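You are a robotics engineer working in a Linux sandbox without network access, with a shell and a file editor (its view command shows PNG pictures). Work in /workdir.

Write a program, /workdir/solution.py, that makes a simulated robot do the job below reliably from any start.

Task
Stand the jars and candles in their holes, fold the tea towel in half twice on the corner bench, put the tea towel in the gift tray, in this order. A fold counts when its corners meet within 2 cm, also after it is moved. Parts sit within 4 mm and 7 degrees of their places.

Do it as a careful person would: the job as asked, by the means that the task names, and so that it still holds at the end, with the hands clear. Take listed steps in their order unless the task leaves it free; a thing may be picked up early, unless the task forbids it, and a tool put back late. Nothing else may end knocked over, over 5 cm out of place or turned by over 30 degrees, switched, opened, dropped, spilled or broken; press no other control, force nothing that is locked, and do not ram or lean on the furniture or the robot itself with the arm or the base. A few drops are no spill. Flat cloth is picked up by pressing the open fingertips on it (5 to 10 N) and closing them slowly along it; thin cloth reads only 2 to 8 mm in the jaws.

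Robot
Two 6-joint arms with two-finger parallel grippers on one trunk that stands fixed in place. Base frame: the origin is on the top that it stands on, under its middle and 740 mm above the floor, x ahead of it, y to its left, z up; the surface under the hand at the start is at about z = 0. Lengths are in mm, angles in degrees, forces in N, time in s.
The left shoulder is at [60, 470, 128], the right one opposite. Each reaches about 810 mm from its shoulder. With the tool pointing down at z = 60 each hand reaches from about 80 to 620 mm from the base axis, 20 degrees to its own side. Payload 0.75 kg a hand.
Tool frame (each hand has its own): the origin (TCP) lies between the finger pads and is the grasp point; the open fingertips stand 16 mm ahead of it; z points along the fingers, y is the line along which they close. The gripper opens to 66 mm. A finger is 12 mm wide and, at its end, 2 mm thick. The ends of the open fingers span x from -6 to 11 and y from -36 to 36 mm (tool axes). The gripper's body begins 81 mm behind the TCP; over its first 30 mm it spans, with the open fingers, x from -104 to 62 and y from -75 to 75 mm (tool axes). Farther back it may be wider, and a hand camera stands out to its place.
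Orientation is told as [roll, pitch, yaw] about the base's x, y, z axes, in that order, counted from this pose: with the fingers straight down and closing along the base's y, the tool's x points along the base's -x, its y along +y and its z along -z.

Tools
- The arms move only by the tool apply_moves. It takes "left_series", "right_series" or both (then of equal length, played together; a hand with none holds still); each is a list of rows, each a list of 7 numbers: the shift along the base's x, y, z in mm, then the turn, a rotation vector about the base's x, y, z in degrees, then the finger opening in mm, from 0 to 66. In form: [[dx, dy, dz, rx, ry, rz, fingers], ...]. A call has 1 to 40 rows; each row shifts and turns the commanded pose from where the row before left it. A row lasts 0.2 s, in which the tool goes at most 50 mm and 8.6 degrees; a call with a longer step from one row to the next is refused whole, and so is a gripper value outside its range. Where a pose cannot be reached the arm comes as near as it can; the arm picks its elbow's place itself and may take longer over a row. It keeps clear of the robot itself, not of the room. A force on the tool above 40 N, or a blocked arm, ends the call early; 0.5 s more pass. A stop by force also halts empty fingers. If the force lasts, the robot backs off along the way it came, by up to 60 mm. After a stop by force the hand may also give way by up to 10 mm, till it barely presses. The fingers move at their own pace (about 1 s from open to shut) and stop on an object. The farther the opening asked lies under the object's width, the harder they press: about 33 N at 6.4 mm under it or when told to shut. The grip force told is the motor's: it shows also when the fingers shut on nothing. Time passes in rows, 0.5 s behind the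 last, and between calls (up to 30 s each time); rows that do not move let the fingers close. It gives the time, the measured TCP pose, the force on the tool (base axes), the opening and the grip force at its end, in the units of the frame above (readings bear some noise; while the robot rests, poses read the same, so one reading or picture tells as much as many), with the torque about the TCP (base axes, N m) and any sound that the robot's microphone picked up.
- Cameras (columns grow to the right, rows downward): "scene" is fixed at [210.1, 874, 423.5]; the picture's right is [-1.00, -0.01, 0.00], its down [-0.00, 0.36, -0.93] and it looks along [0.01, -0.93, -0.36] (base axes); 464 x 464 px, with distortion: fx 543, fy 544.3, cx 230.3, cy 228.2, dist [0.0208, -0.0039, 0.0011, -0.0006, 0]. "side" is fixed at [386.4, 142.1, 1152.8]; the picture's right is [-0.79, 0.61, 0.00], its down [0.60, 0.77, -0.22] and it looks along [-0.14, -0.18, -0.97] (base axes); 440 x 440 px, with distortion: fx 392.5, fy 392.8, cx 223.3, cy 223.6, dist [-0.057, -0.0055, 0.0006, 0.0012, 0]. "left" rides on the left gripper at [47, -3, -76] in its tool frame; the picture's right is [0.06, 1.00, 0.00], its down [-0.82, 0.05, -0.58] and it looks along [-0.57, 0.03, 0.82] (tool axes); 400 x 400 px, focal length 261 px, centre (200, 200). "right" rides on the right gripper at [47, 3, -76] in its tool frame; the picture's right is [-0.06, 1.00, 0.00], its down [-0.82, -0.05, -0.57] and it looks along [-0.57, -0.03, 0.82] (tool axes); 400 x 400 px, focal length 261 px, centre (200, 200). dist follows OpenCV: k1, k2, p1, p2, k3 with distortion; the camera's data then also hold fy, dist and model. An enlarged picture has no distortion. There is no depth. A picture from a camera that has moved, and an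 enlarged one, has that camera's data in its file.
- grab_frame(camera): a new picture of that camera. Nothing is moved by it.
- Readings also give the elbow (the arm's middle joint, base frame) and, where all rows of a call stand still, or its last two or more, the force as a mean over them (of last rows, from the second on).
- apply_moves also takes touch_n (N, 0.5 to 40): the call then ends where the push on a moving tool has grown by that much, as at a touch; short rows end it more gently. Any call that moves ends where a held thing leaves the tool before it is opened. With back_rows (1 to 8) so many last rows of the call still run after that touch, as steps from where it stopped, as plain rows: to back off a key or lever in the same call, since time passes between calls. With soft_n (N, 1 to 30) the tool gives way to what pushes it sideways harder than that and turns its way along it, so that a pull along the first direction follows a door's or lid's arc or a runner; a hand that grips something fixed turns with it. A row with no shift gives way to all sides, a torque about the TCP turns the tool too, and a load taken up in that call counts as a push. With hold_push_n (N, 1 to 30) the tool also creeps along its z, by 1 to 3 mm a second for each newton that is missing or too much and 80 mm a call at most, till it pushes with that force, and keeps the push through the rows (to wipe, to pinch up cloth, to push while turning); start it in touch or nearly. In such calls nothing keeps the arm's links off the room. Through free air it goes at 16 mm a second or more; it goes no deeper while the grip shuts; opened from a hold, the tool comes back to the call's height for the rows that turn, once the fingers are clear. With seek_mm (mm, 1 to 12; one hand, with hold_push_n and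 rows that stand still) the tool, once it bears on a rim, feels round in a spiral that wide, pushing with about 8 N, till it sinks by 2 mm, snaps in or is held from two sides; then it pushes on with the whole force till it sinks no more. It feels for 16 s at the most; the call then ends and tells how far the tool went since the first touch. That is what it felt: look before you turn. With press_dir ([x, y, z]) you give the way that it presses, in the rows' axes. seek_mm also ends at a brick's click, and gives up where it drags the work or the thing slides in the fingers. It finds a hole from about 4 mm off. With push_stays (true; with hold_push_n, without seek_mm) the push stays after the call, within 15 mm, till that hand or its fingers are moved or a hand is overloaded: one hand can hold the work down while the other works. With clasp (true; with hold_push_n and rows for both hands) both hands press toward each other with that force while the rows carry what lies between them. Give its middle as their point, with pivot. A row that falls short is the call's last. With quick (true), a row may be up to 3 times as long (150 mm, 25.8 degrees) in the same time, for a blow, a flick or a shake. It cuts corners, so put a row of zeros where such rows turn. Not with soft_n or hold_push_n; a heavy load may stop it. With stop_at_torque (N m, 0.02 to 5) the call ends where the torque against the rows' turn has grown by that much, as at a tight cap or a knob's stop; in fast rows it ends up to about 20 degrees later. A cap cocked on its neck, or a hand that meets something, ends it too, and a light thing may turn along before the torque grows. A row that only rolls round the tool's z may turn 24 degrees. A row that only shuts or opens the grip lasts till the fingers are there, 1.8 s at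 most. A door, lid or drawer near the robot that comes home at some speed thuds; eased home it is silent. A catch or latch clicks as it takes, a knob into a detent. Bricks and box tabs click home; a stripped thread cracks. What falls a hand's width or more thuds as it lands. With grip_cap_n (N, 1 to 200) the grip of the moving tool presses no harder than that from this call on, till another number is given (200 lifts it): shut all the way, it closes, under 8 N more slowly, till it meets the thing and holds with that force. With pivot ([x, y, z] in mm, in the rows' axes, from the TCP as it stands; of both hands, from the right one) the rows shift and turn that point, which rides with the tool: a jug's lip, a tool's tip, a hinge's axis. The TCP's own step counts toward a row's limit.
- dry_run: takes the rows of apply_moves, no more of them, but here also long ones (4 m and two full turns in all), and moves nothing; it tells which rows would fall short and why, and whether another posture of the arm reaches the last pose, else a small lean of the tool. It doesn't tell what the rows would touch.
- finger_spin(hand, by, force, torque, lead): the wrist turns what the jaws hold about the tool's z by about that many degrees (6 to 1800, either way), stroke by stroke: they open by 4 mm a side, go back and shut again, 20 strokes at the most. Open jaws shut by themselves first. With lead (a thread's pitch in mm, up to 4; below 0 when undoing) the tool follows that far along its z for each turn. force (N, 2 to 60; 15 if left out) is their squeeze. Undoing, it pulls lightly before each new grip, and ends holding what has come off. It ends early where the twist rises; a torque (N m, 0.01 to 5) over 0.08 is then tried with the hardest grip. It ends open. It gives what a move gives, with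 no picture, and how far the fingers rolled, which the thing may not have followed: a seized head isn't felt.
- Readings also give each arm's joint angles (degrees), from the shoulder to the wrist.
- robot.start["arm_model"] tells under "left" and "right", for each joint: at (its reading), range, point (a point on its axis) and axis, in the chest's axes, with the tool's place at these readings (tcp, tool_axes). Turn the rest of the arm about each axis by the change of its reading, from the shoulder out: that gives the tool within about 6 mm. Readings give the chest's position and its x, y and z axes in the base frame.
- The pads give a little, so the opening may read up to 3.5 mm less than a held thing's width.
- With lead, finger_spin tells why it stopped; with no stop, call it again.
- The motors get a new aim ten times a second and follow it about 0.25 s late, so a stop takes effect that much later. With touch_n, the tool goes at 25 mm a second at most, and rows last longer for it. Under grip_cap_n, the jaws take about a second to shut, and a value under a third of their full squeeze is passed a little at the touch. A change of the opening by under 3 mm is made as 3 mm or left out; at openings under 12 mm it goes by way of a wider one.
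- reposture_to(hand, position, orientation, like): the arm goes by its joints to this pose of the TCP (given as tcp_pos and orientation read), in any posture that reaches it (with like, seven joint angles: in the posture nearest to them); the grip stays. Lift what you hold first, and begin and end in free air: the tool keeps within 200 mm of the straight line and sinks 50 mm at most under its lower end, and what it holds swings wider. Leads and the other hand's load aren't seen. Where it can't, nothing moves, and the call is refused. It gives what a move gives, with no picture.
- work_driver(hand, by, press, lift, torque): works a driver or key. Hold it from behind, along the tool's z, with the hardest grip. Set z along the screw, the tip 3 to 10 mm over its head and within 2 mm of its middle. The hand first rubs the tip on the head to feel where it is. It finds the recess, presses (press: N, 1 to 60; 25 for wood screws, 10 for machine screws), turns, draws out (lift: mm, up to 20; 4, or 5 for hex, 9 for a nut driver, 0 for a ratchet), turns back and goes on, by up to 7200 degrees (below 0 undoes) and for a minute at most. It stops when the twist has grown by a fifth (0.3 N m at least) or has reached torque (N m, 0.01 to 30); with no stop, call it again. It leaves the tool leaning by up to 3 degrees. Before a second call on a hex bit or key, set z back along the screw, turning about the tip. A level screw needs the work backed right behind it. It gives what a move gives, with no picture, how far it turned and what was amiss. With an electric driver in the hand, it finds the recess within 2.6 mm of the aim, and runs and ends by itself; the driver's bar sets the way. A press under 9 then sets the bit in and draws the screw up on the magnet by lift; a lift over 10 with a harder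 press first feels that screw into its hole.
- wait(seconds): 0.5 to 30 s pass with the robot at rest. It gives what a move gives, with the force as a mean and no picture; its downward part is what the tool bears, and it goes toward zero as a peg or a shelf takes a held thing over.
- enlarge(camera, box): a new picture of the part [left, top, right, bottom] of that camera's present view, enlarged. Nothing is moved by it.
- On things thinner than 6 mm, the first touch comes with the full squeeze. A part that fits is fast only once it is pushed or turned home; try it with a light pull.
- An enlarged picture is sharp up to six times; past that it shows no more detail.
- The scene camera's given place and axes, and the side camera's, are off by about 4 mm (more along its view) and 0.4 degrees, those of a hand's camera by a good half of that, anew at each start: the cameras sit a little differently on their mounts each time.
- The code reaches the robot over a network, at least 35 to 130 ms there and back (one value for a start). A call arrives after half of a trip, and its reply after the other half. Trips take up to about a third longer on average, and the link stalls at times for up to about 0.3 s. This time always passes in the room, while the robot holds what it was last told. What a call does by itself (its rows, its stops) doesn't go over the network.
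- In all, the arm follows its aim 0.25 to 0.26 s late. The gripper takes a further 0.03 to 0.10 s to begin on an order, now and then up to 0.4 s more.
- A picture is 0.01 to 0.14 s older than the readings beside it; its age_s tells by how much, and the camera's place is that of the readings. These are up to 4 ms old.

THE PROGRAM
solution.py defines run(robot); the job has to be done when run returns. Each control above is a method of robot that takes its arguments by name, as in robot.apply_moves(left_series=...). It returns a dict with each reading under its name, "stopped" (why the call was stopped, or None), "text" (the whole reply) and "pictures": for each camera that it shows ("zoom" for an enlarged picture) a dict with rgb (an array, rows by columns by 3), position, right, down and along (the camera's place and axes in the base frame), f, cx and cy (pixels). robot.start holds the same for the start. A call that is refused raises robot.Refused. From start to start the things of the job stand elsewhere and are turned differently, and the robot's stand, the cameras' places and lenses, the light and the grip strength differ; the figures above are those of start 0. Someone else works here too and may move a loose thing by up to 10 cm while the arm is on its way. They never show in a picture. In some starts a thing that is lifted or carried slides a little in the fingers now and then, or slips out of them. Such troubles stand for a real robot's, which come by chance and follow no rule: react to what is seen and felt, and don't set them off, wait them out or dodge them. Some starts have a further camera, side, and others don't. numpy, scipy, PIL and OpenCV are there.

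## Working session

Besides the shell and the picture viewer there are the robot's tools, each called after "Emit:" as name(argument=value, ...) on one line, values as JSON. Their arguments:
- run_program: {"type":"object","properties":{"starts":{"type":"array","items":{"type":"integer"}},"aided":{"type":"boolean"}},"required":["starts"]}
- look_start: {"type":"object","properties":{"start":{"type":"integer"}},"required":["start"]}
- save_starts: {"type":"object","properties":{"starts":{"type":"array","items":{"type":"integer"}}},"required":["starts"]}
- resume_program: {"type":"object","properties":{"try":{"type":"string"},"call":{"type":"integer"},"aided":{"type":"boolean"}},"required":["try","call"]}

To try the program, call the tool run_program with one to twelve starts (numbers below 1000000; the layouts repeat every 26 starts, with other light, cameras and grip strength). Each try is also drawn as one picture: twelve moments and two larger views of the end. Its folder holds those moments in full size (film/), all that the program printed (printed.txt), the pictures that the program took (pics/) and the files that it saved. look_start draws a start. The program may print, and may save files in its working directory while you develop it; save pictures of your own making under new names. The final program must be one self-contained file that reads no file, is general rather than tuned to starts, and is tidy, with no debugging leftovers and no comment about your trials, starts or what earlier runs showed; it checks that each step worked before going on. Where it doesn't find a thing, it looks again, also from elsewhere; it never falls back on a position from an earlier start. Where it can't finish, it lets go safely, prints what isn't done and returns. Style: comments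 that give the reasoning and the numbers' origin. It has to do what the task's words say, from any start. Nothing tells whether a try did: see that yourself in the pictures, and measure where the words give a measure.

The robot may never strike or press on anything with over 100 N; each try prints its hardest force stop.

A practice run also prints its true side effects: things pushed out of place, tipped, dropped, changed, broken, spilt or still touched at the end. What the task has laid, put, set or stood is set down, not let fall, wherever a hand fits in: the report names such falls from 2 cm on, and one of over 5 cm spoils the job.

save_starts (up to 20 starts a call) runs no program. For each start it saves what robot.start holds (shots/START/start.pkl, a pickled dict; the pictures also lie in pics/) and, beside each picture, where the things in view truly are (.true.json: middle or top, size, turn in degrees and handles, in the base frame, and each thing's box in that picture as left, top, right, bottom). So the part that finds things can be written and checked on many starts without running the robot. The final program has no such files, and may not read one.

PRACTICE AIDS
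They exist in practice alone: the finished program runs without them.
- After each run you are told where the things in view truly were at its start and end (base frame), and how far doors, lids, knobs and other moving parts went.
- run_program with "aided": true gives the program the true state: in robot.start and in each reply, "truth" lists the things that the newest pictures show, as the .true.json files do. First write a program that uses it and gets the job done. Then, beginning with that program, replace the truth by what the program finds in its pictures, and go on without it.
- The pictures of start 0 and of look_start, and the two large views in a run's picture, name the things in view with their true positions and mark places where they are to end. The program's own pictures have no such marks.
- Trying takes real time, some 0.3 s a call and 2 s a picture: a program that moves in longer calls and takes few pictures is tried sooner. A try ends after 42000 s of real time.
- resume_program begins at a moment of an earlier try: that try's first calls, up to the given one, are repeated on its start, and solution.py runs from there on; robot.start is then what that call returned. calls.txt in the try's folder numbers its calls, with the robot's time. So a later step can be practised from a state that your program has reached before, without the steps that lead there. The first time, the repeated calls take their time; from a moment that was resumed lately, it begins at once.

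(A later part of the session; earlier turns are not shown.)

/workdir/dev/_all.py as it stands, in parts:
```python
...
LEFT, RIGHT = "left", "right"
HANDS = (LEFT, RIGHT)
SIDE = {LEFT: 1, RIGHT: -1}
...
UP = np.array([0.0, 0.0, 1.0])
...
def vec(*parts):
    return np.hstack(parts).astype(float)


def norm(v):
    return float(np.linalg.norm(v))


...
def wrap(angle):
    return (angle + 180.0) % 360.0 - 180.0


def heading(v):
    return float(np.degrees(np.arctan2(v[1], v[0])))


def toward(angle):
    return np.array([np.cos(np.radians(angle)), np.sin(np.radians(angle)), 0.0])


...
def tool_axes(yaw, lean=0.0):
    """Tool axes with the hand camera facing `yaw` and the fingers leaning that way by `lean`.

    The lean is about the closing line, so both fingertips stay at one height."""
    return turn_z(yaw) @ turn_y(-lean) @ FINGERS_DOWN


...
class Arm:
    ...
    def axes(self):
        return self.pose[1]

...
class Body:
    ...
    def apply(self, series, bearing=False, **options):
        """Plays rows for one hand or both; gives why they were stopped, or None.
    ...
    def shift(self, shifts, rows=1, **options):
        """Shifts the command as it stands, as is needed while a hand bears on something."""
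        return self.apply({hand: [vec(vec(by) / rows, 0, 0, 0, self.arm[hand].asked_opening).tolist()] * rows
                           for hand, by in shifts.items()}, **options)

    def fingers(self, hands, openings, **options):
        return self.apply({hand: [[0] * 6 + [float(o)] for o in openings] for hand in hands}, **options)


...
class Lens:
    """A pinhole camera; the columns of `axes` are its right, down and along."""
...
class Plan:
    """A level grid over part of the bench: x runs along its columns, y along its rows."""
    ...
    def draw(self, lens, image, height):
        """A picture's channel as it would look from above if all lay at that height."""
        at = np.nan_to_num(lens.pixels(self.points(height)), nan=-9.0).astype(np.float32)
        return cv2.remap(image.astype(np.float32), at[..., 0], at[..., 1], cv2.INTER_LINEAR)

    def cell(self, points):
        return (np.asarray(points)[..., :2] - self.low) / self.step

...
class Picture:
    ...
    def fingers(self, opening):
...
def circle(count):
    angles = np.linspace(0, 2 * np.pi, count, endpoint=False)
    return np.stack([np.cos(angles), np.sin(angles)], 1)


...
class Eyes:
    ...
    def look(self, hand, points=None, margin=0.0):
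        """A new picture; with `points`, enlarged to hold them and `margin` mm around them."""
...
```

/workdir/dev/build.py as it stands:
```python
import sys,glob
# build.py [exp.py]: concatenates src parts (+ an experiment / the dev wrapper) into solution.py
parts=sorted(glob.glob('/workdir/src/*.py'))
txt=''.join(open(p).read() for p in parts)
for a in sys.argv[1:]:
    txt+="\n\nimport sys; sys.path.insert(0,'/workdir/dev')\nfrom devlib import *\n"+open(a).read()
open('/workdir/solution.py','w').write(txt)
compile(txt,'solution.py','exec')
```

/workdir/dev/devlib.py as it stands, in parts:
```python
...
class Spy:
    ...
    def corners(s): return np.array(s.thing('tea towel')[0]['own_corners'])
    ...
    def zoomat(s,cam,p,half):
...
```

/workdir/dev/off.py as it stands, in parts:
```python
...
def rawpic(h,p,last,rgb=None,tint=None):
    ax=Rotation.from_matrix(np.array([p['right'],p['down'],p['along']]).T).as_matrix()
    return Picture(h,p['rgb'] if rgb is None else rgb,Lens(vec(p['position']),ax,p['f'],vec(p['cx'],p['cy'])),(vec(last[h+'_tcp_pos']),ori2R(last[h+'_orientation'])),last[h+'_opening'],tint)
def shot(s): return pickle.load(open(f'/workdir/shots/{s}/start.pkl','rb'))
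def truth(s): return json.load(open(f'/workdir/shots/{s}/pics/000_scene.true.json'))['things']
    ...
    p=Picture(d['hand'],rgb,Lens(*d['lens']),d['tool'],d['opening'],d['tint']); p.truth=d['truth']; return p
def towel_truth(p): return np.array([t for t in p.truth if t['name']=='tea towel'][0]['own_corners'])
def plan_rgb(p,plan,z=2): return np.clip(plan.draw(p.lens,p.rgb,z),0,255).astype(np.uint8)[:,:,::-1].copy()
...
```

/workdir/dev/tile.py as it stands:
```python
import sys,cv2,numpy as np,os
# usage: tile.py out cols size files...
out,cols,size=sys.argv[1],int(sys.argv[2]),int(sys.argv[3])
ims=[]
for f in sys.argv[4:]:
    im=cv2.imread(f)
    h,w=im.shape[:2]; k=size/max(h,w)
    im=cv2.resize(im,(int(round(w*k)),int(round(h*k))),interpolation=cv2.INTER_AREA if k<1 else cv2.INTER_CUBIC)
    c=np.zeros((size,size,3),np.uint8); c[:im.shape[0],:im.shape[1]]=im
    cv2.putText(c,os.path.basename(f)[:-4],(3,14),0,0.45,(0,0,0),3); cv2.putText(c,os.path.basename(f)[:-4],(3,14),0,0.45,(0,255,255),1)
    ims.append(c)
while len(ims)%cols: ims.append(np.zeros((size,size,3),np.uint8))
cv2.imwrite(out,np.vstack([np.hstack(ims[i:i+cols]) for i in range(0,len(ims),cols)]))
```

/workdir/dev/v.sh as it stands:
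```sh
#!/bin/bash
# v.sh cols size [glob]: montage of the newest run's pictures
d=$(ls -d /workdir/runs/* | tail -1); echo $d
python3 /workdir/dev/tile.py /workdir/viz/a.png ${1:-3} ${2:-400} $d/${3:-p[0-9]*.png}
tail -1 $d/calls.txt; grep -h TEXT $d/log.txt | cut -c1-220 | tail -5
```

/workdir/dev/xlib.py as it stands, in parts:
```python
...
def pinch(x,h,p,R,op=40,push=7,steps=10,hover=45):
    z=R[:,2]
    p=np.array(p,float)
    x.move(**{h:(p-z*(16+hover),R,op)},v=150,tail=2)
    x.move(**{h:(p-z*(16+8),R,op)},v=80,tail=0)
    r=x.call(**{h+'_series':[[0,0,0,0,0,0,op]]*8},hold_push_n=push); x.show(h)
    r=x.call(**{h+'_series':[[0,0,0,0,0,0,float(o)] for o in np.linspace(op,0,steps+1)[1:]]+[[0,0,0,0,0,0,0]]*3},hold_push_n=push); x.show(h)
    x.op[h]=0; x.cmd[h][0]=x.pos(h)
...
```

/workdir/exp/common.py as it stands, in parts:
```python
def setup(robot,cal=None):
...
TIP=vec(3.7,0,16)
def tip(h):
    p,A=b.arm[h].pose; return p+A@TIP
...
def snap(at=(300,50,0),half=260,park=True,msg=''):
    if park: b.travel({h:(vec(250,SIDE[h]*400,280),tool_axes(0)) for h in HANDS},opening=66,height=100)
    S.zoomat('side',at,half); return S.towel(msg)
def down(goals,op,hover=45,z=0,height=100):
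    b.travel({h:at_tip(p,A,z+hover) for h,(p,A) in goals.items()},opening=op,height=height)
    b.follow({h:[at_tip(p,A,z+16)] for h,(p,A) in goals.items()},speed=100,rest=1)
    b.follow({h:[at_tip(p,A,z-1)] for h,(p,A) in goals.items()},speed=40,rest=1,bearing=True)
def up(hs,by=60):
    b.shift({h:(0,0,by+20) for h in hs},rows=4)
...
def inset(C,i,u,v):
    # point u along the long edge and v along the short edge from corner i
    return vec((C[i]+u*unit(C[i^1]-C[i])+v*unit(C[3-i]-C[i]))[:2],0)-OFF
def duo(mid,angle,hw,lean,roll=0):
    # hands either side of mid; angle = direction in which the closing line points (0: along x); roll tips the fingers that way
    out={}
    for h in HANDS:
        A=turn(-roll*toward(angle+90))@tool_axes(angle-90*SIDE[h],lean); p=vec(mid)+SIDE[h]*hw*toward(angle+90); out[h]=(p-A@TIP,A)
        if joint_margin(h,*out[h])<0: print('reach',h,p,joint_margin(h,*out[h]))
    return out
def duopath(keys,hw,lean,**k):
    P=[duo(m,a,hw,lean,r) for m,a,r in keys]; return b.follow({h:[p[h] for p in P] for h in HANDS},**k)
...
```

Emit:
resume_program(try="runs/036_start2", call=167, aided=true)

```text
start 2: the program ran to its end; ended at 347 s after 28 calls; force stops 0; side effects: tea towel is still touched; picture: runs/038_start2/film.png
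truly, at the start (base frame, mm): gift tray middle [317.0, -305.0, 12.0], turned -74.0 degrees; jam jar middle [256.0, 394.0, 33.0], turned -90.0 degrees; jam jar middle [330.0, 394.0, 33.0], turned -90.0 degrees; jam jar middle [404.0, 394.0, 33.0], turned -90.0 degrees; beeswax candle middle [256.0, 326.0, 41.0], turned -90.0 degrees; beeswax candle middle [352.0, 326.0, 41.0], turned -94.0 degrees; beeswax candle middle [404.0, 326.0, 41.0], turned -90.0 degrees; tea towel middle [339.0, 25.0, 21.0], its own corners [[338.0, 142.0, 2.0], [279.0, 7.0, 2.0], [370.0, -80.0, 1.0], [404.0, 107.0, 1.0]], 23% lying open; corner bench top [300.0, 28.0, 0.0], turned -90.0 degrees; gift tray top [262.0, -320.0, 6.0], turned -74.0 degrees; plywood goods board middle [330.0, 362.0, 5.0], turned -90.0 degrees
truly, at the end (base frame, mm): gift tray middle [317.0, -305.0, 12.0], turned -74.0 degrees; jam jar middle [256.0, 394.0, 33.0], turned -90.0 degrees; jam jar middle [330.0, 394.0, 33.0], turned -90.0 degrees; jam jar middle [404.0, 394.0, 33.0], turned -90.0 degrees; beeswax candle middle [256.0, 326.0, 41.0], turned -90.0 degrees; beeswax candle middle [352.0, 326.0, 41.0], turned -94.0 degrees; beeswax candle middle [404.0, 326.0, 41.0], turned -90.0 degrees; tea towel middle [301.0, 52.0, 90.0], its own corners [[272.0, 143.0, 40.0], [296.0, 134.0, 64.0], [291.0, 135.0, 7.0], [312.0, 140.0, 44.0]], 10% lying open; corner bench top [300.0, 28.0, 0.0], turned -90.0 degrees; gift tray top [262.0, -320.0, 6.0], turned -74.0 degrees; plywood goods board middle [330.0, 362.0, 5.0], turned -90.0 degrees
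wipe [351.6 -23.9   2.9] [347.6 -40.    2.8] [3.6 8.9 5.4] None
   towel  [[392, 185, 4], [363, 135, 1], [374, -110, 1], [387, -89, 1]] open 0.52 top 17.0 
wipe [343.9 -45.2   2.4] [343.  -62.6   2.7] [5.  8.3 8.7] None
   towel  [[403, 160, 4], [371, 112, 1], [368, -134, 1], [382, -113, 1]] open 0.52 top 17.0 
   towel  [[403, 160, 4], [371, 112, 1], [368, -134, 1], [382, -113, 1]] open 0.52 top 17.0 
pinch l aim [369.6  23.4] press [368.8  23.7   2.7] shut [366.9  22.8   2.4] up [367.4  22.1  46.6] 3.1 None
pinch r aim [226.   34.5] press [227.   37.7   4.4] shut [227.8  38.2   4.4] up [225.8  27.8  23. ] 1.8 None
reach left [369.6  23.4  80. ] -7.690067525979799
reach left [369.6  23.4 150. ] -7.690067525979799
   towel  [[384, 68, 29], [372, 43, 55], [372, 31, 1], [374, 36, 32]] open 0.09 top 163.0 
   towel  [[272, 143, 40], [296, 134, 64], [291, 135, 7], [314, 140, 44]] open 0.1 top 168.0
```

```bash
cd /workdir && dev/v.sh 3 460 'p00[467].png'
```

```text
/workdir/runs/038_start2
195 347.1 s enlarge
```

View /workdir/viz/a.png

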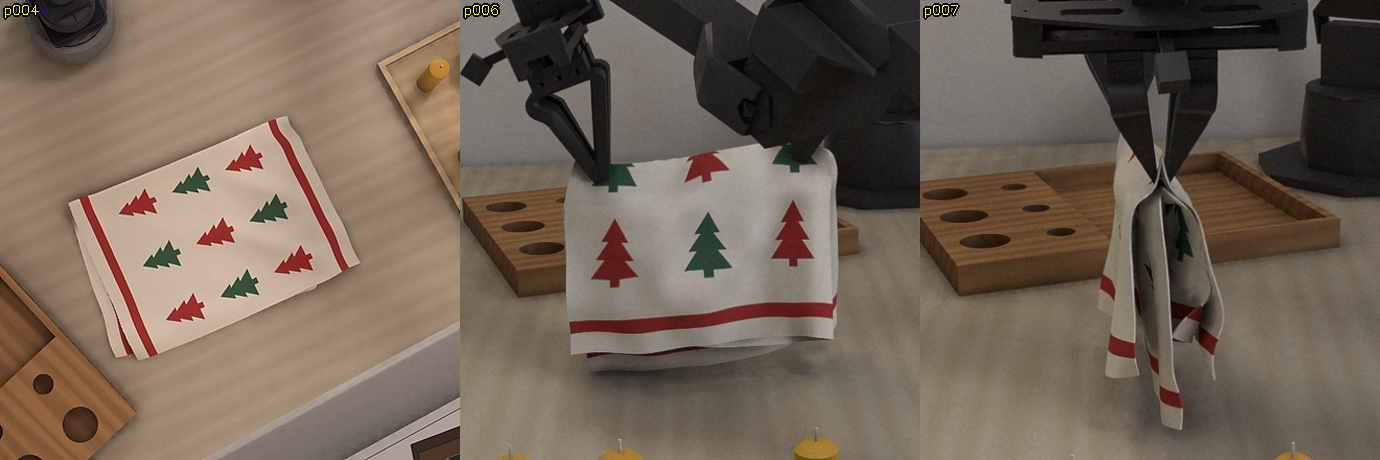

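```bash
cd /workdir
cat > exp/f1.py <<'E'
def run(robot):
    setup(robot,'010_start2'); lean=15
    roll=lambda:[round(float(np.degrees(b.arm[h].axes[2,1]))*SIDE[h],1) for h in HANDS]
    for op,push,steps in ((44,8,16),(44,14,16),(30,8,12),(30,14,12),(44,4,16),(44,8,6)):
        S.grab_frame(camera='side'); C=S.corners()
        P={LEFT:inset(C,0,193,18),RIGHT:inset(C,3,193,18)}
        down({h:(P[h],tool_axes(-90*SIDE[h],lean)) for h in HANDS},op,height=45); r0=roll()
        b.fingers(HANDS,[op]*4,hold_push_n=push); r1=roll(); S.grab_frame(camera='side'); C1=S.corners(); t0=[tip(h) for h in HANDS]
        st=b.fingers(HANDS,list(np.linspace(op,0,steps+1)[1:]),hold_push_n=push)
        if st: b.fingers(HANDS,[0,0])
        S.grab_frame(camera='side'); C2=S.corners(); t1=[tip(h) for h in HANDS]
        print(op,push,steps,'roll',r0,r1,roll(),'pre',(C1-C)[:,0],'draw',(C2-C1)[:,0],'tip',[round(float((a-c)[0]),1) for a,c in zip(t1,t0)],L.opening,R.opening,st and st[:30])
        b.fingers(HANDS,list(np.linspace(0,op,11)[1:])+[op],hold_push_n=push); up(HANDS,30); S.grab_frame(camera='side'); print('    back',(S.corners()-C)[:,0])
    snap()
E
python3 dev/build.py exp/common.py exp/f1.py
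```

```text
(no output)
```

Emit:
resume_program(try="runs/035_start2", call=151, aided=true)

```text
start 2: the program ran to its end; ended at 408 s after 71 calls; force stops 0; side effects: none; picture: runs/039_start2/film.png
truly, at the start (base frame, mm): gift tray middle [317.0, -305.0, 12.0], turned -74.0 degrees; jam jar middle [256.0, 394.0, 33.0], turned -90.0 degrees; jam jar middle [330.0, 394.0, 33.0], turned -90.0 degrees; jam jar middle [404.0, 394.0, 33.0], turned -90.0 degrees; beeswax candle middle [256.0, 326.0, 41.0], turned -90.0 degrees; beeswax candle middle [352.0, 326.0, 41.0], turned -94.0 degrees; beeswax candle middle [404.0, 326.0, 41.0], turned -90.0 degrees; tea towel middle [339.0, 25.0, 21.0], its own corners [[338.0, 142.0, 2.0], [279.0, 7.0, 2.0], [370.0, -80.0, 1.0], [404.0, 107.0, 1.0]], 23% lying open; corner bench top [300.0, 28.0, 0.0], turned -90.0 degrees; gift tray top [262.0, -320.0, 6.0], turned -74.0 degrees; plywood goods board middle [330.0, 362.0, 5.0], turned -90.0 degrees
truly, at the end (base frame, mm): gift tray middle [317.0, -305.0, 12.0], turned -74.0 degrees; jam jar middle [256.0, 394.0, 33.0], turned -90.0 degrees; jam jar middle [330.0, 394.0, 33.0], turned -90.0 degrees; jam jar middle [404.0, 394.0, 33.0], turned -90.0 degrees; beeswax candle middle [256.0, 326.0, 41.0], turned -90.0 degrees; beeswax candle middle [352.0, 326.0, 41.0], turned -94.0 degrees; beeswax candle middle [404.0, 326.0, 41.0], turned -90.0 degrees; tea towel middle [275.0, 52.0, 4.0], its own corners [[414.0, 227.0, 4.0], [139.0, 120.0, 1.0], [131.0, -113.0, 9.0], [464.0, -40.0, 1.0]], 79% lying open; corner bench top [300.0, 28.0, 0.0], turned -90.0 degrees; gift tray top [262.0, -320.0, 6.0], turned -74.0 degrees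; plywood goods board middle [330.0, 362.0, 5.0], turned -90.0 degrees; green t-shirt middle [379.0, 560.0, 35.0], its own corners (two of the hem, then the upper outer ends) [[281.0, 538.0, 2.0], [371.0, 525.0, 1.0], [450.0, 489.0, 1.0], [344.0, 658.0, 1.0]], the middle of its top edge [476.0, 599.0, 8.0], 22% lying open
44 8 16 roll [0.4, 0.2] [0.3, 0.4] [0.4, 0.6] pre [0. 0. 0. 0.] draw [-27.   4.   7. -16.] tip [-0.1, -0.1] 2.1 1.8 None
    back [-23.   2.   4. -13.]
44 14 16 roll [0.4, 0.3] [0.4, 0.8] [0.5, 1.0] pre [-1.  0.  0.  0.] draw [ -7.  19.  19. -20.] tip [-0.6, 1.5] 2.1 2.3 stopped in row 10 (left hand):
    back [ -6.  11.  15. -20.]
30 8 12 roll [0.4, -0.1] [0.4, -0.0] [0.6, 0.5] pre [0. 0. 0. 0.] draw [-8. -6. 23.  4.] tip [0.2, 1.6] 2.1 1.8 stopped in row 11 (left hand):
    back [-7. -8. 20.  4.]
30 14 12 roll [0.1, 0.2] [0.1, 0.3] [0.7, 0.4] pre [0. 0. 0. 0.] draw [1. 0. 5. 0.] tip [1.5, -1.2] 2.1 1.8 None
    back [ 2. -6. -5.  0.]
44 4 16 roll [0.1, 0.1] [-0.1, -0.0] [0.0, -0.5] pre [0. 0. 0. 0.] draw [-29.  -2.  22.  10.] tip [-1.0, -2.5] 2.3 1.8 None
    back [-27. -10.   0.  10.]
44 8 6 roll [0.2, 0.4] [0.3, 0.4] [0.2, 0.1] pre [0. 1. 0. 0.] draw [-5.  0. 13.  1.] tip [0.3, -0.6] 2.3 2.6 None
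    back [-5. -2. -7.  1.]
   towel  [[414, 227, 4], [139, 120, 1], [131, -113, 9], [464, -40, 1]] open 0.79 top 26.0
```

```bash
cd /workdir && ls runs/039_start2/p0*.png | tail -1 && python3 dev/tile.py viz/a.png 2 520 $(ls runs/039_start2/p0*.png | tail -1) runs/035_start2/p005.png && sed -n 1,12p runs/039_start2/log.txt | cut -c1-330
```

```text
runs/039_start2/p026.png
#1 pic 1 {'camera': 'side'} 
#2 t=268.7 apply left_s=13 right_=13 l [294.1, 140.7, 68.2] [0.3, -16.9, -89.7] F[0.0, -0.3, 2.8] o43.9 g0.0 | r [293.9, -66.3, 55.6] [-1.8, -14.9, 94.1] F[-2.7, -5.1, 0.4] o43.7 g0.1
#3 t=269.9 apply left_s=3 right_=3 l [294.1, 139.3, 37.3] [0.8, -16.4, -90.0] F[0.7, -1.0, 2.4] o43.9 g0.1 | r [293.9, -60.3, 34.9] [-2.0, -15.7, 94.5] F[1.1, 1.1, 2.4] o43.7 g0.2
#4 t=271.4 apply left_s=4 right_=4 l [295.7, 138.3, 20.8] [1.1, -16.9, -89.9] F[1.4, 0.0, 12.1] o44.2 g0.6 | r [293.9, -59.7, 19.9] [-2.1, -15.7, 94.6] F[-0.1, -0.5, 6.6] o43.7 g0.0
#5 t=272.8 apply left_s=4 right_=4 hold_p=8 l [295.7, 138.5, 20.8] [1.0, -16.9, -89.8] F[1.3, -1.9, 11.6] o44.2 g0.3 | r [294.3, -58.7, 19.7] [-2.3, -16.0, 94.6] F[-0.3, -1.5, 9.0] o43.7 g0.0
#6 pic 2 {'camera': 'side'} 
#7 t=282.1 apply left_s=16 right_=16 hold_p=8 l [295.6, 138.8, 20.8] [1.1, -16.8, -89.5] F[0.0, -1.2, 10.2] o2.1 g20.1 | r [294.1, -57.1, 19.5] [-2.5, -16.2, 94.4] F[0.9, 0.0, 11.5] o1.8 g16.1
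#8 pic 3 {'camera': 'side'} 
#9 t=285.5 apply left_s=11 right_=11 hold_p=8 l [297.2, 139.3, 20.7] [1.0, -17.0, -89.5] F[0.0, 0.8, 10.2] o43.2 g0.1 | r [291.0, -55.9, 19.5] [-2.3, -16.2, 95.1] F[-0.1, 3.3, 8.6] o43.7 g0.0
#10 t=287.0 apply left_s=4 right_=4 l [291.1, 145.5, 46.6] [-1.1, -14.4, -89.3] F[0.2, 0.5, -3.0] o43.4 g0.1 | r [287.2, -64.9, 44.4] [-0.3, -13.4, 94.5] F[-0.1, -1.1, -3.6] o43.9 g0.0
#11 pic 4 {'camera': 'side'} 
#12 pic 5 {'camera': 'side'} 
```

View /workdir/viz/a.png

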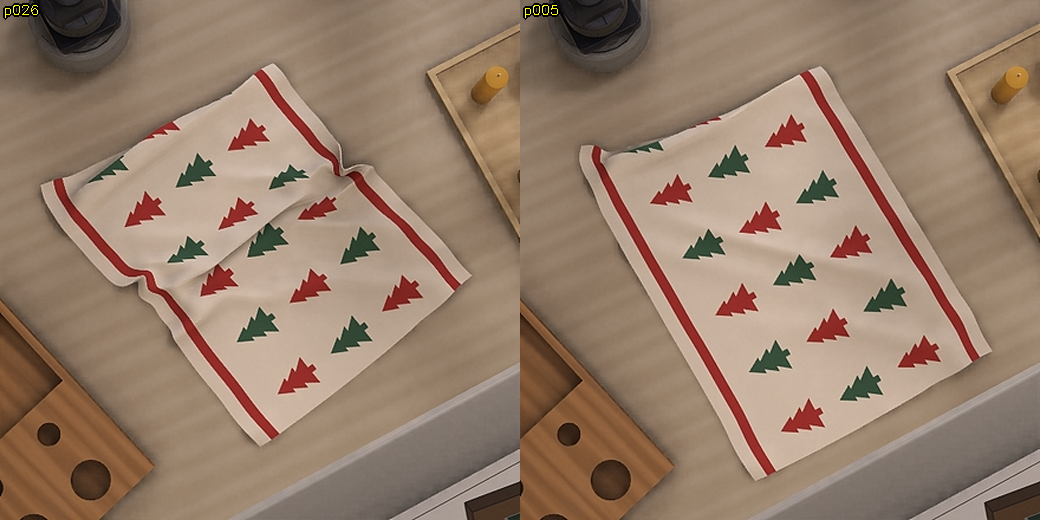

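```bash
cd /workdir && cat >> exp/common.py <<'E'
def corners(): S.grab_frame(camera='side'); return S.corners()
def pull_apart(mid,ang,half,by,push=4,op=60):
    P=duo(mid,ang,half,5); down({h:(P[h][0]+P[h][1]@TIP,P[h][1]) for h in HANDS},op,height=45); b.fingers(HANDS,[op]*2,hold_push_n=push)
    d=toward(ang+90); b.shift({h:SIDE[h]*by*d for h in HANDS},rows=int(by/5),hold_push_n=push); f=(R.force-L.force)@d/2; s=norm(tip(LEFT)-tip(RIGHT))-2*half; up(HANDS,30); return round(f,1),round(s)
E
cat > exp/f1.py <<'E'
def run(robot):
    setup(robot,'010_start2'); lean=15
    for at,op,push,rows,kw in ((193,44,8,[0],{}),(163,44,8,[40,36,32,28,24,20,16,12,0],{}),(223,44,8,[0],dict(grip_cap_n=7)),(148,30,8,[0],dict(grip_cap_n=200)),(208,60,8,[50,40,30,20,0],{})):
        C=corners(); P={LEFT:inset(C,0,at,18),RIGHT:inset(C,3,at,18)}; a=heading(P[LEFT]-P[RIGHT])
        down({h:(P[h],tool_axes(a-90-90*SIDE[h],lean)) for h in HANDS},op,height=45)
        b.fingers(HANDS,[op]*4,hold_push_n=push); t0=S.clock
        st=b.fingers(HANDS,rows,hold_push_n=push,**kw); t=S.clock-t0; C2=corners()
        print(at,op,rows,kw,'t %.1f'%t,'draw',(C2-C)[:,0],L.opening,R.opening,st and st[:30])
        b.fingers(HANDS,[op]); up(HANDS,30)
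        r=pull_apart(vec(((inset(C,0,190,0)+inset(C,3,190,0))/2)),a-180,125,35); C3=corners(); print('    back',r,(C3-C)[:,0])
    snap()
E
python3 dev/build.py exp/common.py exp/f1.py
```

```text
(no output)
```

Emit:
resume_program(try="runs/035_start2", call=151, aided=true)

```text
start 2: the program ran to its end; ended at 419 s after 83 calls; force stops 5, the hardest at 53 N; side effects: none; picture: runs/040_start2/film.png
truly, at the start (base frame, mm): gift tray middle [317.0, -305.0, 12.0], turned -74.0 degrees; jam jar middle [256.0, 394.0, 33.0], turned -90.0 degrees; jam jar middle [330.0, 394.0, 33.0], turned -90.0 degrees; jam jar middle [404.0, 394.0, 33.0], turned -90.0 degrees; beeswax candle middle [256.0, 326.0, 41.0], turned -90.0 degrees; beeswax candle middle [352.0, 326.0, 41.0], turned -94.0 degrees; beeswax candle middle [404.0, 326.0, 41.0], turned -90.0 degrees; tea towel middle [339.0, 25.0, 21.0], its own corners [[338.0, 142.0, 2.0], [279.0, 7.0, 2.0], [370.0, -80.0, 1.0], [404.0, 107.0, 1.0]], 23% lying open; corner bench top [300.0, 28.0, 0.0], turned -90.0 degrees; gift tray top [262.0, -320.0, 6.0], turned -74.0 degrees; plywood goods board middle [330.0, 362.0, 5.0], turned -90.0 degrees
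truly, at the end (base frame, mm): gift tray middle [317.0, -305.0, 12.0], turned -74.0 degrees; jam jar middle [256.0, 394.0, 33.0], turned -90.0 degrees; jam jar middle [330.0, 394.0, 33.0], turned -90.0 degrees; jam jar middle [404.0, 394.0, 33.0], turned -90.0 degrees; beeswax candle middle [256.0, 326.0, 41.0], turned -90.0 degrees; beeswax candle middle [352.0, 326.0, 41.0], turned -94.0 degrees; beeswax candle middle [404.0, 326.0, 41.0], turned -90.0 degrees; tea towel middle [231.0, 24.0, 2.0], its own corners [[380.0, 205.0, 4.0], [54.0, 82.0, 3.0], [82.0, -151.0, 4.0], [453.0, -53.0, 1.0]], 93% lying open; corner bench top [300.0, 28.0, 0.0], turned -90.0 degrees; gift tray top [262.0, -320.0, 6.0], turned -74.0 degrees; plywood goods board middle [330.0, 362.0, 5.0], turned -90.0 degrees; green t-shirt middle [379.0, 560.0, 35.0], its own corners (two of the hem, then the upper outer ends) [[281.0, 538.0, 2.0], [371.0, 525.0, 1.0], [450.0, 489.0, 1.0], [344.0, 658.0, 1.0]], the middle of its top edge [476.0, 599.0, 8.0], 22% lying open
193 44 [0] {} t 5.7 draw [-27.   7.   1. -17.] 2.1 0.0 None
    back (np.float64(11.2), 42) [-22. -25.  -3.  -3.]
163 44 [40, 36, 32, 28, 24, 20, 16, 12, 0] {} t 8.8 draw [-17.   1.  10. -15.] 2.6 2.9 None
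    back (np.float64(10.6), 40) [-22. -26.  -9. -12.]
223 44 [0] {'grip_cap_n': 7} t 4.4 draw [-32.   6.  25. -19.] 2.3 2.9 None
    back (np.float64(8.8), 49) [-29. -22.   0. -10.]
148 30 [0] {'grip_cap_n': 200} t 5.6 draw [-12.   1.  10. -13.] 2.1 2.3 None
    back (np.float64(10.0), 43) [-16. -15. -13.  -3.]
208 60 [50, 40, 30, 20, 0] {} t 8.6 draw [-22.   5.  48. -23.] 9.1 3.1 None
    back (np.float64(9.1), 49) [-11. -10.   3.  -1.]
   towel  [[380, 205, 4], [54, 82, 3], [82, -151, 4], [453, -53, 1]] open 0.93 top 20.0
```

```bash
cd /workdir && d=$(ls -d runs/* | tail -1); python3 dev/tile.py viz/a.png 1 520 $(ls $d/p0*.png | tail -1)
```

```text
(no output)
```

View /workdir/viz/a.png

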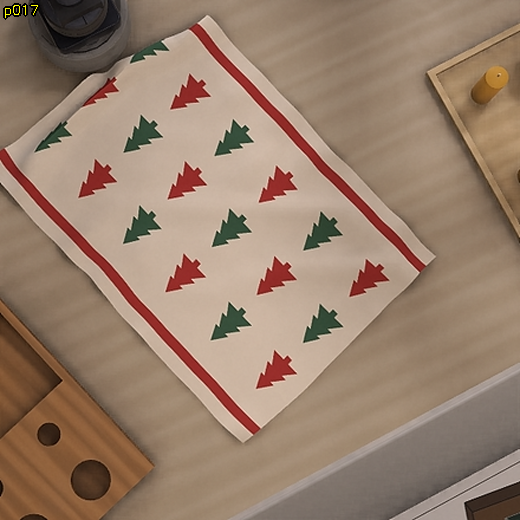

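```bash
cd /workdir && grep -B1 TEXT runs/040_start2/log.txt | cut -c1-300 | head -8; sed -n 8,20p runs/040_start2/log.txt | cut -c1-230
```

```text
#10 t=284.5 apply left_s=13 right_=13 l [359.2, 125.4, 50.4] [1.6, -8.9, -116.2] F[4.7, -3.2, 0.0] o60.1 g0.0 | r [273.5, -42.6, 41.2] [3.7, -6.8, 65.7] F[2.3, 3.0, -0.8] o60.3 g0.0
   TEXT ['stops so far: 1, the hardest at 40 N', 'stopped in row 6 (right hand): the force on the tool passed its limit at 40 N (the readings are from after the stop) (hand on the other arm); the commanded pose is now the measured one']
#11 t=287.1 apply left_s=10 right_=10 l [418.8, 34.1, 50.9] [2.7, -5.3, -179.6] F[-8.4, 8.0, -0.7] o60.1 g0.1 | r [173.6, 46.9, 46.2] [0.6, -7.7, 4.4] F[-0.6, -9.1, -0.7] o60.3 g0.1
   TEXT ['stops so far: 1, the hardest at 40 N']
#12 t=289.0 apply left_s=6 right_=6 l [418.8, 36.4, 19.0] [1.2, -4.3, 179.7] F[3.3, -2.0, 5.1] o60.1 g0.0 | r [174.4, 47.3, 19.3] [1.1, -6.1, 4.1] F[-0.5, 3.9, 12.7] o60.1 g0.0
   TEXT ['stops so far: 1, the hardest at 40 N']
#13 t=290.0 apply left_s=2 right_=2 hold_p=4 l [418.8, 36.4, 18.9] [1.2, -4.3, 179.7] F[3.3, -2.7, 8.3] o60.1 g0.0 | r [174.4, 47.0, 19.4] [1.0, -6.0, 4.1] F[-0.1, 2.1, 8.5] o60.3 g0.1
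   TEXT ['stops so far: 1, the hardest at 40 N']
#8 t=281.4 apply left_s=1 right_=1 l [294.7, 137.5, 21.0] [1.1, -17.0, -89.8] F[-1.3, 1.1, 0.8] o43.9 g0.1 | r [291.2, -56.2, 19.6] [-2.2, -16.1, 94.7] F[-3.3, 1.5, 13.3] o43.7 g0.0
#9 t=282.8 apply left_s=4 right_=4 l [289.8, 144.8, 49.6] [-0.6, -14.4, -89.4] F[-0.2, 0.5, -3.0] o43.9 g0.1 | r [288.0, -66.1, 42.3] [-0.2, -13.2, 94.1] F[-0.6, 0.2, -4.6] o44.5 g0.1
#10 t=284.5 apply left_s=13 right_=13 l [359.2, 125.4, 50.4] [1.6, -8.9, -116.2] F[4.7, -3.2, 0.0] o60.1 g0.0 | r [273.5, -42.6, 41.2] [3.7, -6.8, 65.7] F[2.3, 3.0, -0.8] o60.3 g0.0
   TEXT ['stops so far: 1, the hardest at 40 N', 'stopped in row 6 (right hand): the force on the tool passed its limit at 40 N (the readings are from after the stop) (hand on the other arm); the commanded pose is now the measured
#11 t=287.1 apply left_s=10 right_=10 l [418.8, 34.1, 50.9] [2.7, -5.3, -179.6] F[-8.4, 8.0, -0.7] o60.1 g0.1 | r [173.6, 46.9, 46.2] [0.6, -7.7, 4.4] F[-0.6, -9.1, -0.7] o60.3 g0.1
   TEXT ['stops so far: 1, the hardest at 40 N']
#12 t=289.0 apply left_s=6 right_=6 l [418.8, 36.4, 19.0] [1.2, -4.3, 179.7] F[3.3, -2.0, 5.1] o60.1 g0.0 | r [174.4, 47.3, 19.3] [1.1, -6.1, 4.1] F[-0.5, 3.9, 12.7] o60.1 g0.0
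   TEXT ['stops so far: 1, the hardest at 40 N']
#13 t=290.0 apply left_s=2 right_=2 hold_p=4 l [418.8, 36.4, 18.9] [1.2, -4.3, 179.7] F[3.3, -2.7, 8.3] o60.1 g0.0 | r [174.4, 47.0, 19.4] [1.0, -6.0, 4.1] F[-0.1, 2.1, 8.5] o60.3 g0.1
   TEXT ['stops so far: 1, the hardest at 40 N']
#14 t=292.6 apply left_s=7 right_=7 hold_p=4 l [443.9, 29.5, 18.8] [1.4, -4.6, 179.7] F[-15.1, 9.5, 8.2] o60.1 g0.4 | r [155.6, 44.1, 19.9] [0.7, -6.8, 2.4] F[7.3, 5.7, 7.3] o59.3 g0.0
   TEXT ['stops so far: 1, the hardest at 40 N']
#15 t=294.0 apply left_s=4 right_=4 l [450.1, 38.5, 57.4] [0.6, -4.8, 179.6] F[-4.6, 5.3, 0.5] o60.1 g0.1 | r [141.5, 39.2, 46.6] [-2.0, -5.6, 4.0] F[0.4, -0.4, -2.7] o59.5 g0.0
```

```bash
cd /workdir
cat >> exp/common.py <<'E'
def drag2(P0,P1,lean=20,push=4,op=40):
    a0=heading(P0[LEFT]-P0[RIGHT])-90; down({h:(P0[h],tool_axes(a0-90*SIDE[h],lean)) for h in HANDS},op); b.fingers(HANDS,[op]*2,hold_push_n=push)
    n=int(max(norm(P1[h]-P0[h]) for h in HANDS)/10)+1; da=wrap(heading(P1[LEFT]-P1[RIGHT])-90-a0)
    b.apply({h:[vec((P1[h]-P0[h])/n,0,0,da/n,op).tolist()]*n for h in HANDS},hold_push_n=push); up(HANDS)
E
cat > exp/f1.py <<'E'
def run(robot):
    setup(robot,'010_start2'); C=corners()
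    drag2({LEFT:inset(C,0,45,30),RIGHT:inset(C,3,45,30)},{LEFT:vec(450,170,0),RIGHT:vec(450,-42,0)})
    snap()
E
python3 dev/build.py exp/common.py exp/f1.py
```

```text
(no output)
```

Emit:
resume_program(try="runs/040_start2", call=234, aided=true)

```text
start 2: the program ran to its end; ended at 435 s after 10 calls; force stops 5, the hardest at 53 N; side effects: none; picture: runs/041_start2/film.png
truly, at the start (base frame, mm): gift tray middle [317.0, -305.0, 12.0], turned -74.0 degrees; jam jar middle [256.0, 394.0, 33.0], turned -90.0 degrees; jam jar middle [330.0, 394.0, 33.0], turned -90.0 degrees; jam jar middle [404.0, 394.0, 33.0], turned -90.0 degrees; beeswax candle middle [256.0, 326.0, 41.0], turned -90.0 degrees; beeswax candle middle [352.0, 326.0, 41.0], turned -94.0 degrees; beeswax candle middle [404.0, 326.0, 41.0], turned -90.0 degrees; tea towel middle [339.0, 25.0, 21.0], its own corners [[338.0, 142.0, 2.0], [279.0, 7.0, 2.0], [370.0, -80.0, 1.0], [404.0, 107.0, 1.0]], 23% lying open; corner bench top [300.0, 28.0, 0.0], turned -90.0 degrees; gift tray top [262.0, -320.0, 6.0], turned -74.0 degrees; plywood goods board middle [330.0, 362.0, 5.0], turned -90.0 degrees
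truly, at the end (base frame, mm): gift tray middle [317.0, -305.0, 12.0], turned -74.0 degrees; jam jar middle [256.0, 394.0, 33.0], turned -90.0 degrees; jam jar middle [330.0, 394.0, 33.0], turned -90.0 degrees; jam jar middle [404.0, 394.0, 33.0], turned -90.0 degrees; beeswax candle middle [256.0, 326.0, 41.0], turned -90.0 degrees; beeswax candle middle [352.0, 326.0, 41.0], turned -94.0 degrees; beeswax candle middle [404.0, 326.0, 41.0], turned -90.0 degrees; tea towel middle [295.0, 60.0, 2.0], its own corners [[484.0, 209.0, 5.0], [113.0, 166.0, 23.0], [116.0, -87.0, 2.0], [490.0, -65.0, 1.0]], 97% lying open; corner bench top [300.0, 28.0, 0.0], turned -90.0 degrees; gift tray top [262.0, -320.0, 6.0], turned -74.0 degrees; plywood goods board middle [330.0, 362.0, 5.0], turned -90.0 degrees; green t-shirt middle [379.0, 560.0, 35.0], its own corners (two of the hem, then the upper outer ends) [[281.0, 538.0, 2.0], [371.0, 525.0, 1.0], [450.0, 489.0, 1.0], [344.0, 658.0, 1.0]], the middle of its top edge [476.0, 599.0, 8.0], 22% lying open
   towel  [[484, 209, 5], [113, 166, 23], [116, -87, 2], [490, -65, 1]] open 0.97 top 23.0
```

```bash
cd /workdir && d=$(ls -d runs/* | tail -1); tail -1 $d/calls.txt; python3 dev/tile.py viz/a.png 1 520 $(ls $d/p0*.png | tail -1)
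```

```text
244 435.1 s enlarge
```

View /workdir/viz/a.png

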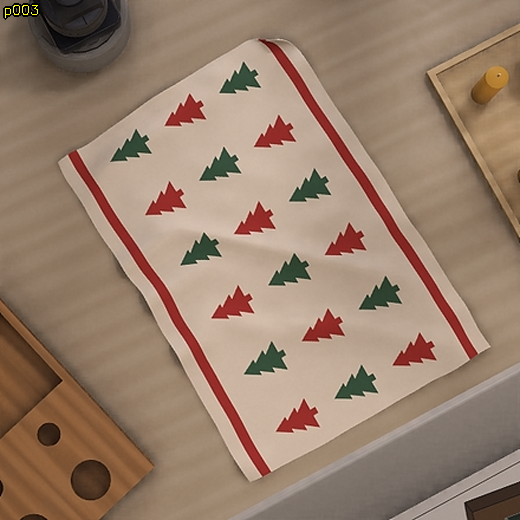

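```bash
cd /workdir && cat > exp/f1.py <<'E'
def run(robot):
    setup(robot,'010_start2'); C=corners(); S.zoomat('scene',C[1]+[20,-10,0],60); S.zoomat('side',C[1]+[20,-20,0],70)
    S.wait(seconds=10); print(corners()[1])
    lean=15; P={LEFT:inset(C,0,195,18),RIGHT:inset(C,3,195,18)}; a=heading(P[LEFT]-P[RIGHT])-90; mid=(P[LEFT]+P[RIGHT])/2; hw=norm(P[LEFT]-P[RIGHT])/2
    down({h:(P[h],tool_axes(a-90*SIDE[h],lean)) for h in HANDS},44); b.fingers(HANDS,[44]*4,hold_push_n=8)
    st=b.fingers(HANDS,[40,36,32,28,24,20,16,12,0],hold_push_n=8); print('draw',(corners()-C)[:,:2].tolist(),L.opening,R.opening,st)
    S.zoomat('scene',P[LEFT],70); e.look(LEFT); e.look(RIGHT)
    duopath([(mid+z*UP,a,0) for z in (40,120)],hw,lean,speed=100,rest=3); print('half',(corners()-mid).astype(int).tolist(),tip(LEFT),tip(RIGHT))
    duopath([(mid+z*UP,a,0) for z in (210,)],hw,lean,speed=100,rest=4); print('hang',(corners()-mid).astype(int).tolist(),tip(LEFT),tip(RIGHT)); S.zoomat('scene',mid+110*UP,130)
E
python3 dev/build.py exp/common.py exp/f1.py
```

```text
(no output)
```

Emit:
resume_program(try="runs/041_start2", call=244, aided=true)

```text
start 2: the program ran to its end; ended at 470 s after 21 calls; force stops 0; side effects: tea towel is still touched; picture: runs/042_start2/film.png
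truly, at the start (base frame, mm): gift tray middle [317.0, -305.0, 12.0], turned -74.0 degrees; jam jar middle [256.0, 394.0, 33.0], turned -90.0 degrees; jam jar middle [330.0, 394.0, 33.0], turned -90.0 degrees; jam jar middle [404.0, 394.0, 33.0], turned -90.0 degrees; beeswax candle middle [256.0, 326.0, 41.0], turned -90.0 degrees; beeswax candle middle [352.0, 326.0, 41.0], turned -94.0 degrees; beeswax candle middle [404.0, 326.0, 41.0], turned -90.0 degrees; tea towel middle [339.0, 25.0, 21.0], its own corners [[338.0, 142.0, 2.0], [279.0, 7.0, 2.0], [370.0, -80.0, 1.0], [404.0, 107.0, 1.0]], 23% lying open; corner bench top [300.0, 28.0, 0.0], turned -90.0 degrees; gift tray top [262.0, -320.0, 6.0], turned -74.0 degrees; plywood goods board middle [330.0, 362.0, 5.0], turned -90.0 degrees
truly, at the end (base frame, mm): gift tray middle [317.0, -305.0, 12.0], turned -74.0 degrees; jam jar middle [256.0, 394.0, 33.0], turned -90.0 degrees; jam jar middle [330.0, 394.0, 33.0], turned -90.0 degrees; jam jar middle [404.0, 394.0, 33.0], turned -90.0 degrees; beeswax candle middle [256.0, 326.0, 41.0], turned -90.0 degrees; beeswax candle middle [352.0, 326.0, 41.0], turned -94.0 degrees; beeswax candle middle [404.0, 326.0, 41.0], turned -90.0 degrees; tea towel middle [299.0, 64.0, 127.0], its own corners [[296.0, 212.0, 52.0], [268.0, 186.0, 50.0], [289.0, -72.0, 32.0], [290.0, -56.0, 35.0]], 9% lying open; corner bench top [300.0, 28.0, 0.0], turned -90.0 degrees; gift tray top [262.0, -320.0, 6.0], turned -74.0 degrees; plywood goods board middle [330.0, 362.0, 5.0], turned -90.0 degrees; green t-shirt middle [379.0, 560.0, 35.0], its own corners (two of the hem, then the upper outer ends) [[281.0, 538.0, 2.0], [371.0, 525.0, 1.0], [450.0, 489.0, 1.0],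 [344.0, 658.0, 1.0]], the middle of its top edge [476.0, 599.0, 8.0], 22% lying open
[113. 166.  23.]
draw [[-21.0, 6.0], [31.0, 8.0], [13.0, 8.0], [-8.0, 6.0]] 3.4 3.1 None
half [[98, 163, 1], [-88, 130, 24], [-98, -122, 1], [113, -108, 1]] [294.1 168.1 121.1] [294.9 -58.5 117.7]
hang [[-1, 158, 52], [-35, 131, 51], [0, -125, 32], [0, -110, 34]] [293.9 164.5 208.9] [296.3 -62.  213. ]
```

```bash
cd /workdir && d=$(ls -d runs/* | tail -1); tail -1 $d/calls.txt; python3 dev/tile.py viz/a.png 3 420 $(grep " pic " $d/log.txt | grep -E "box|left|right" | awk '{printf "'$d'/p%03d.png\n",$3}')
```

```text
265 469.6 s enlarge
```

View /workdir/viz/a.png

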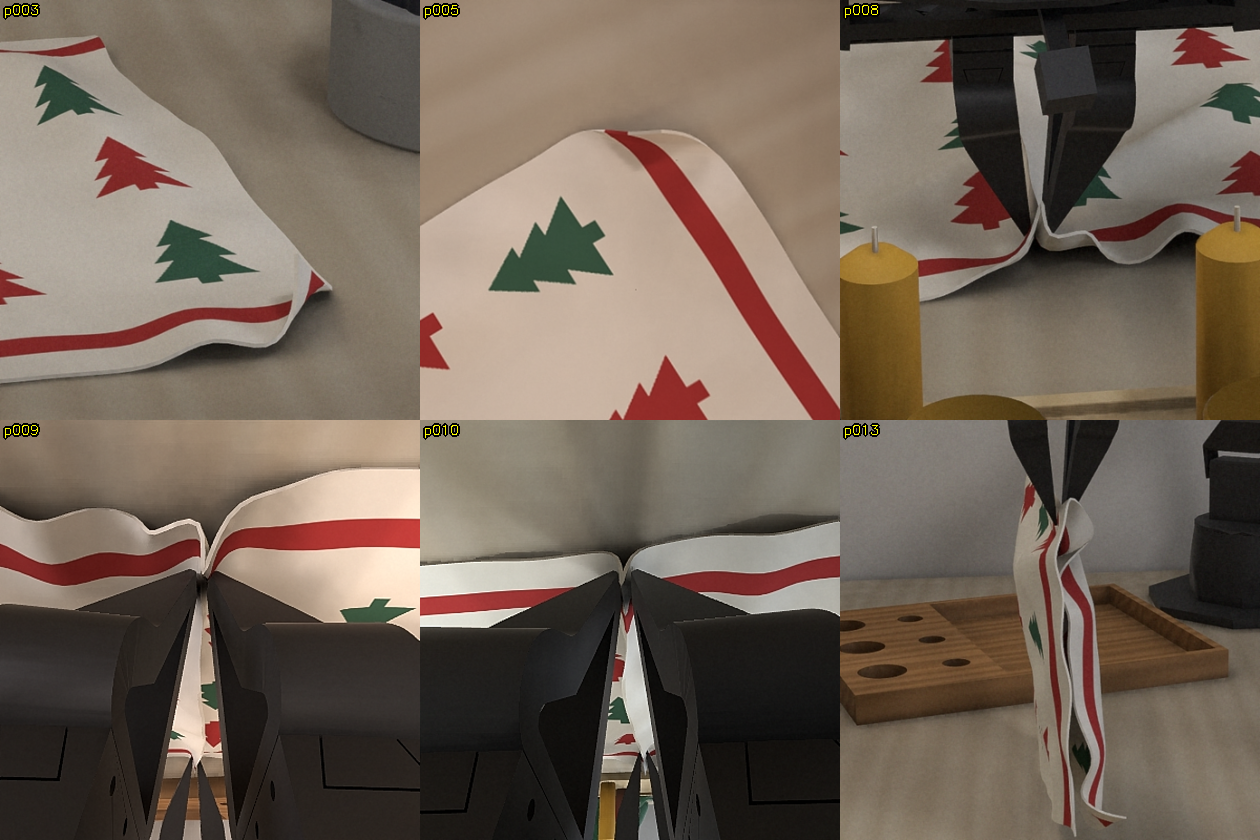

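```bash
cd /workdir
cat > dev/t30.py <<'E'
from off import *
ims=[]
for s in (0,1,2,3,4,7,9,11,14,16,19,25):
    st=shot(s); p=st['pictures']['side']; t=[t for t in truth(s) if t['name']=='tea towel'][0]; C=np.array(t['own_corners'],float); c=vec(t['centre'])
    ax=np.array([p['right'],p['down'],p['along']]).T; lens=Lens(vec(p['position']),ax,p['f'],vec(p['cx'],p['cy']))
    plan=Plan(c[:2]-160,c[:2]+160,1.0); im=np.clip(plan.draw(lens,p['rgb'],15),0,255).astype(np.uint8)[:,:,::-1].copy()
    for i,k in enumerate(C): q=plan.cell(k).astype(int); cv2.circle(im,tuple(q),3,(255,0,0),-1); cv2.putText(im,f'{i}:{k[2]:.0f}',tuple(q+4),0,.45,(255,0,0),1)
    cv2.putText(im,f"{s} {t['lies_open']} h{t['top_z']}",(3,14),0,.5,(0,0,0),1); ims.append(im)
    print(s,[int(norm(C[i]-C[j])) for i,j in((0,1),(3,2),(0,3),(1,2),(0,2),(1,3))],int(heading(C[0]-C[2])))
cv2.imwrite('/workdir/viz/a.png',np.vstack([np.hstack(ims[i:i+4]) for i in (0,4,8)]))
E
cd dev && python3 t30.py
```

```text
0 [146, 189, 44, 126, 230, 123] 91
1 [149, 195, 87, 107, 236, 146] 79
2 [147, 190, 74, 125, 224, 160] 98
3 [149, 166, 99, 114, 222, 151] 87
4 [144, 185, 80, 117, 219, 157] 93
7 [143, 222, 62, 116, 233, 162] 77
9 [138, 194, 76, 117, 217, 159] 91
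11 [130, 181, 90, 113, 221, 137] 82
14 [142, 187, 97, 131, 233, 159] 92
16 [138, 207, 61, 140, 237, 147] 84
19 [143, 194, 63, 118, 236, 130] 83
25 [143, 207, 78, 116, 237, 149] 72
```

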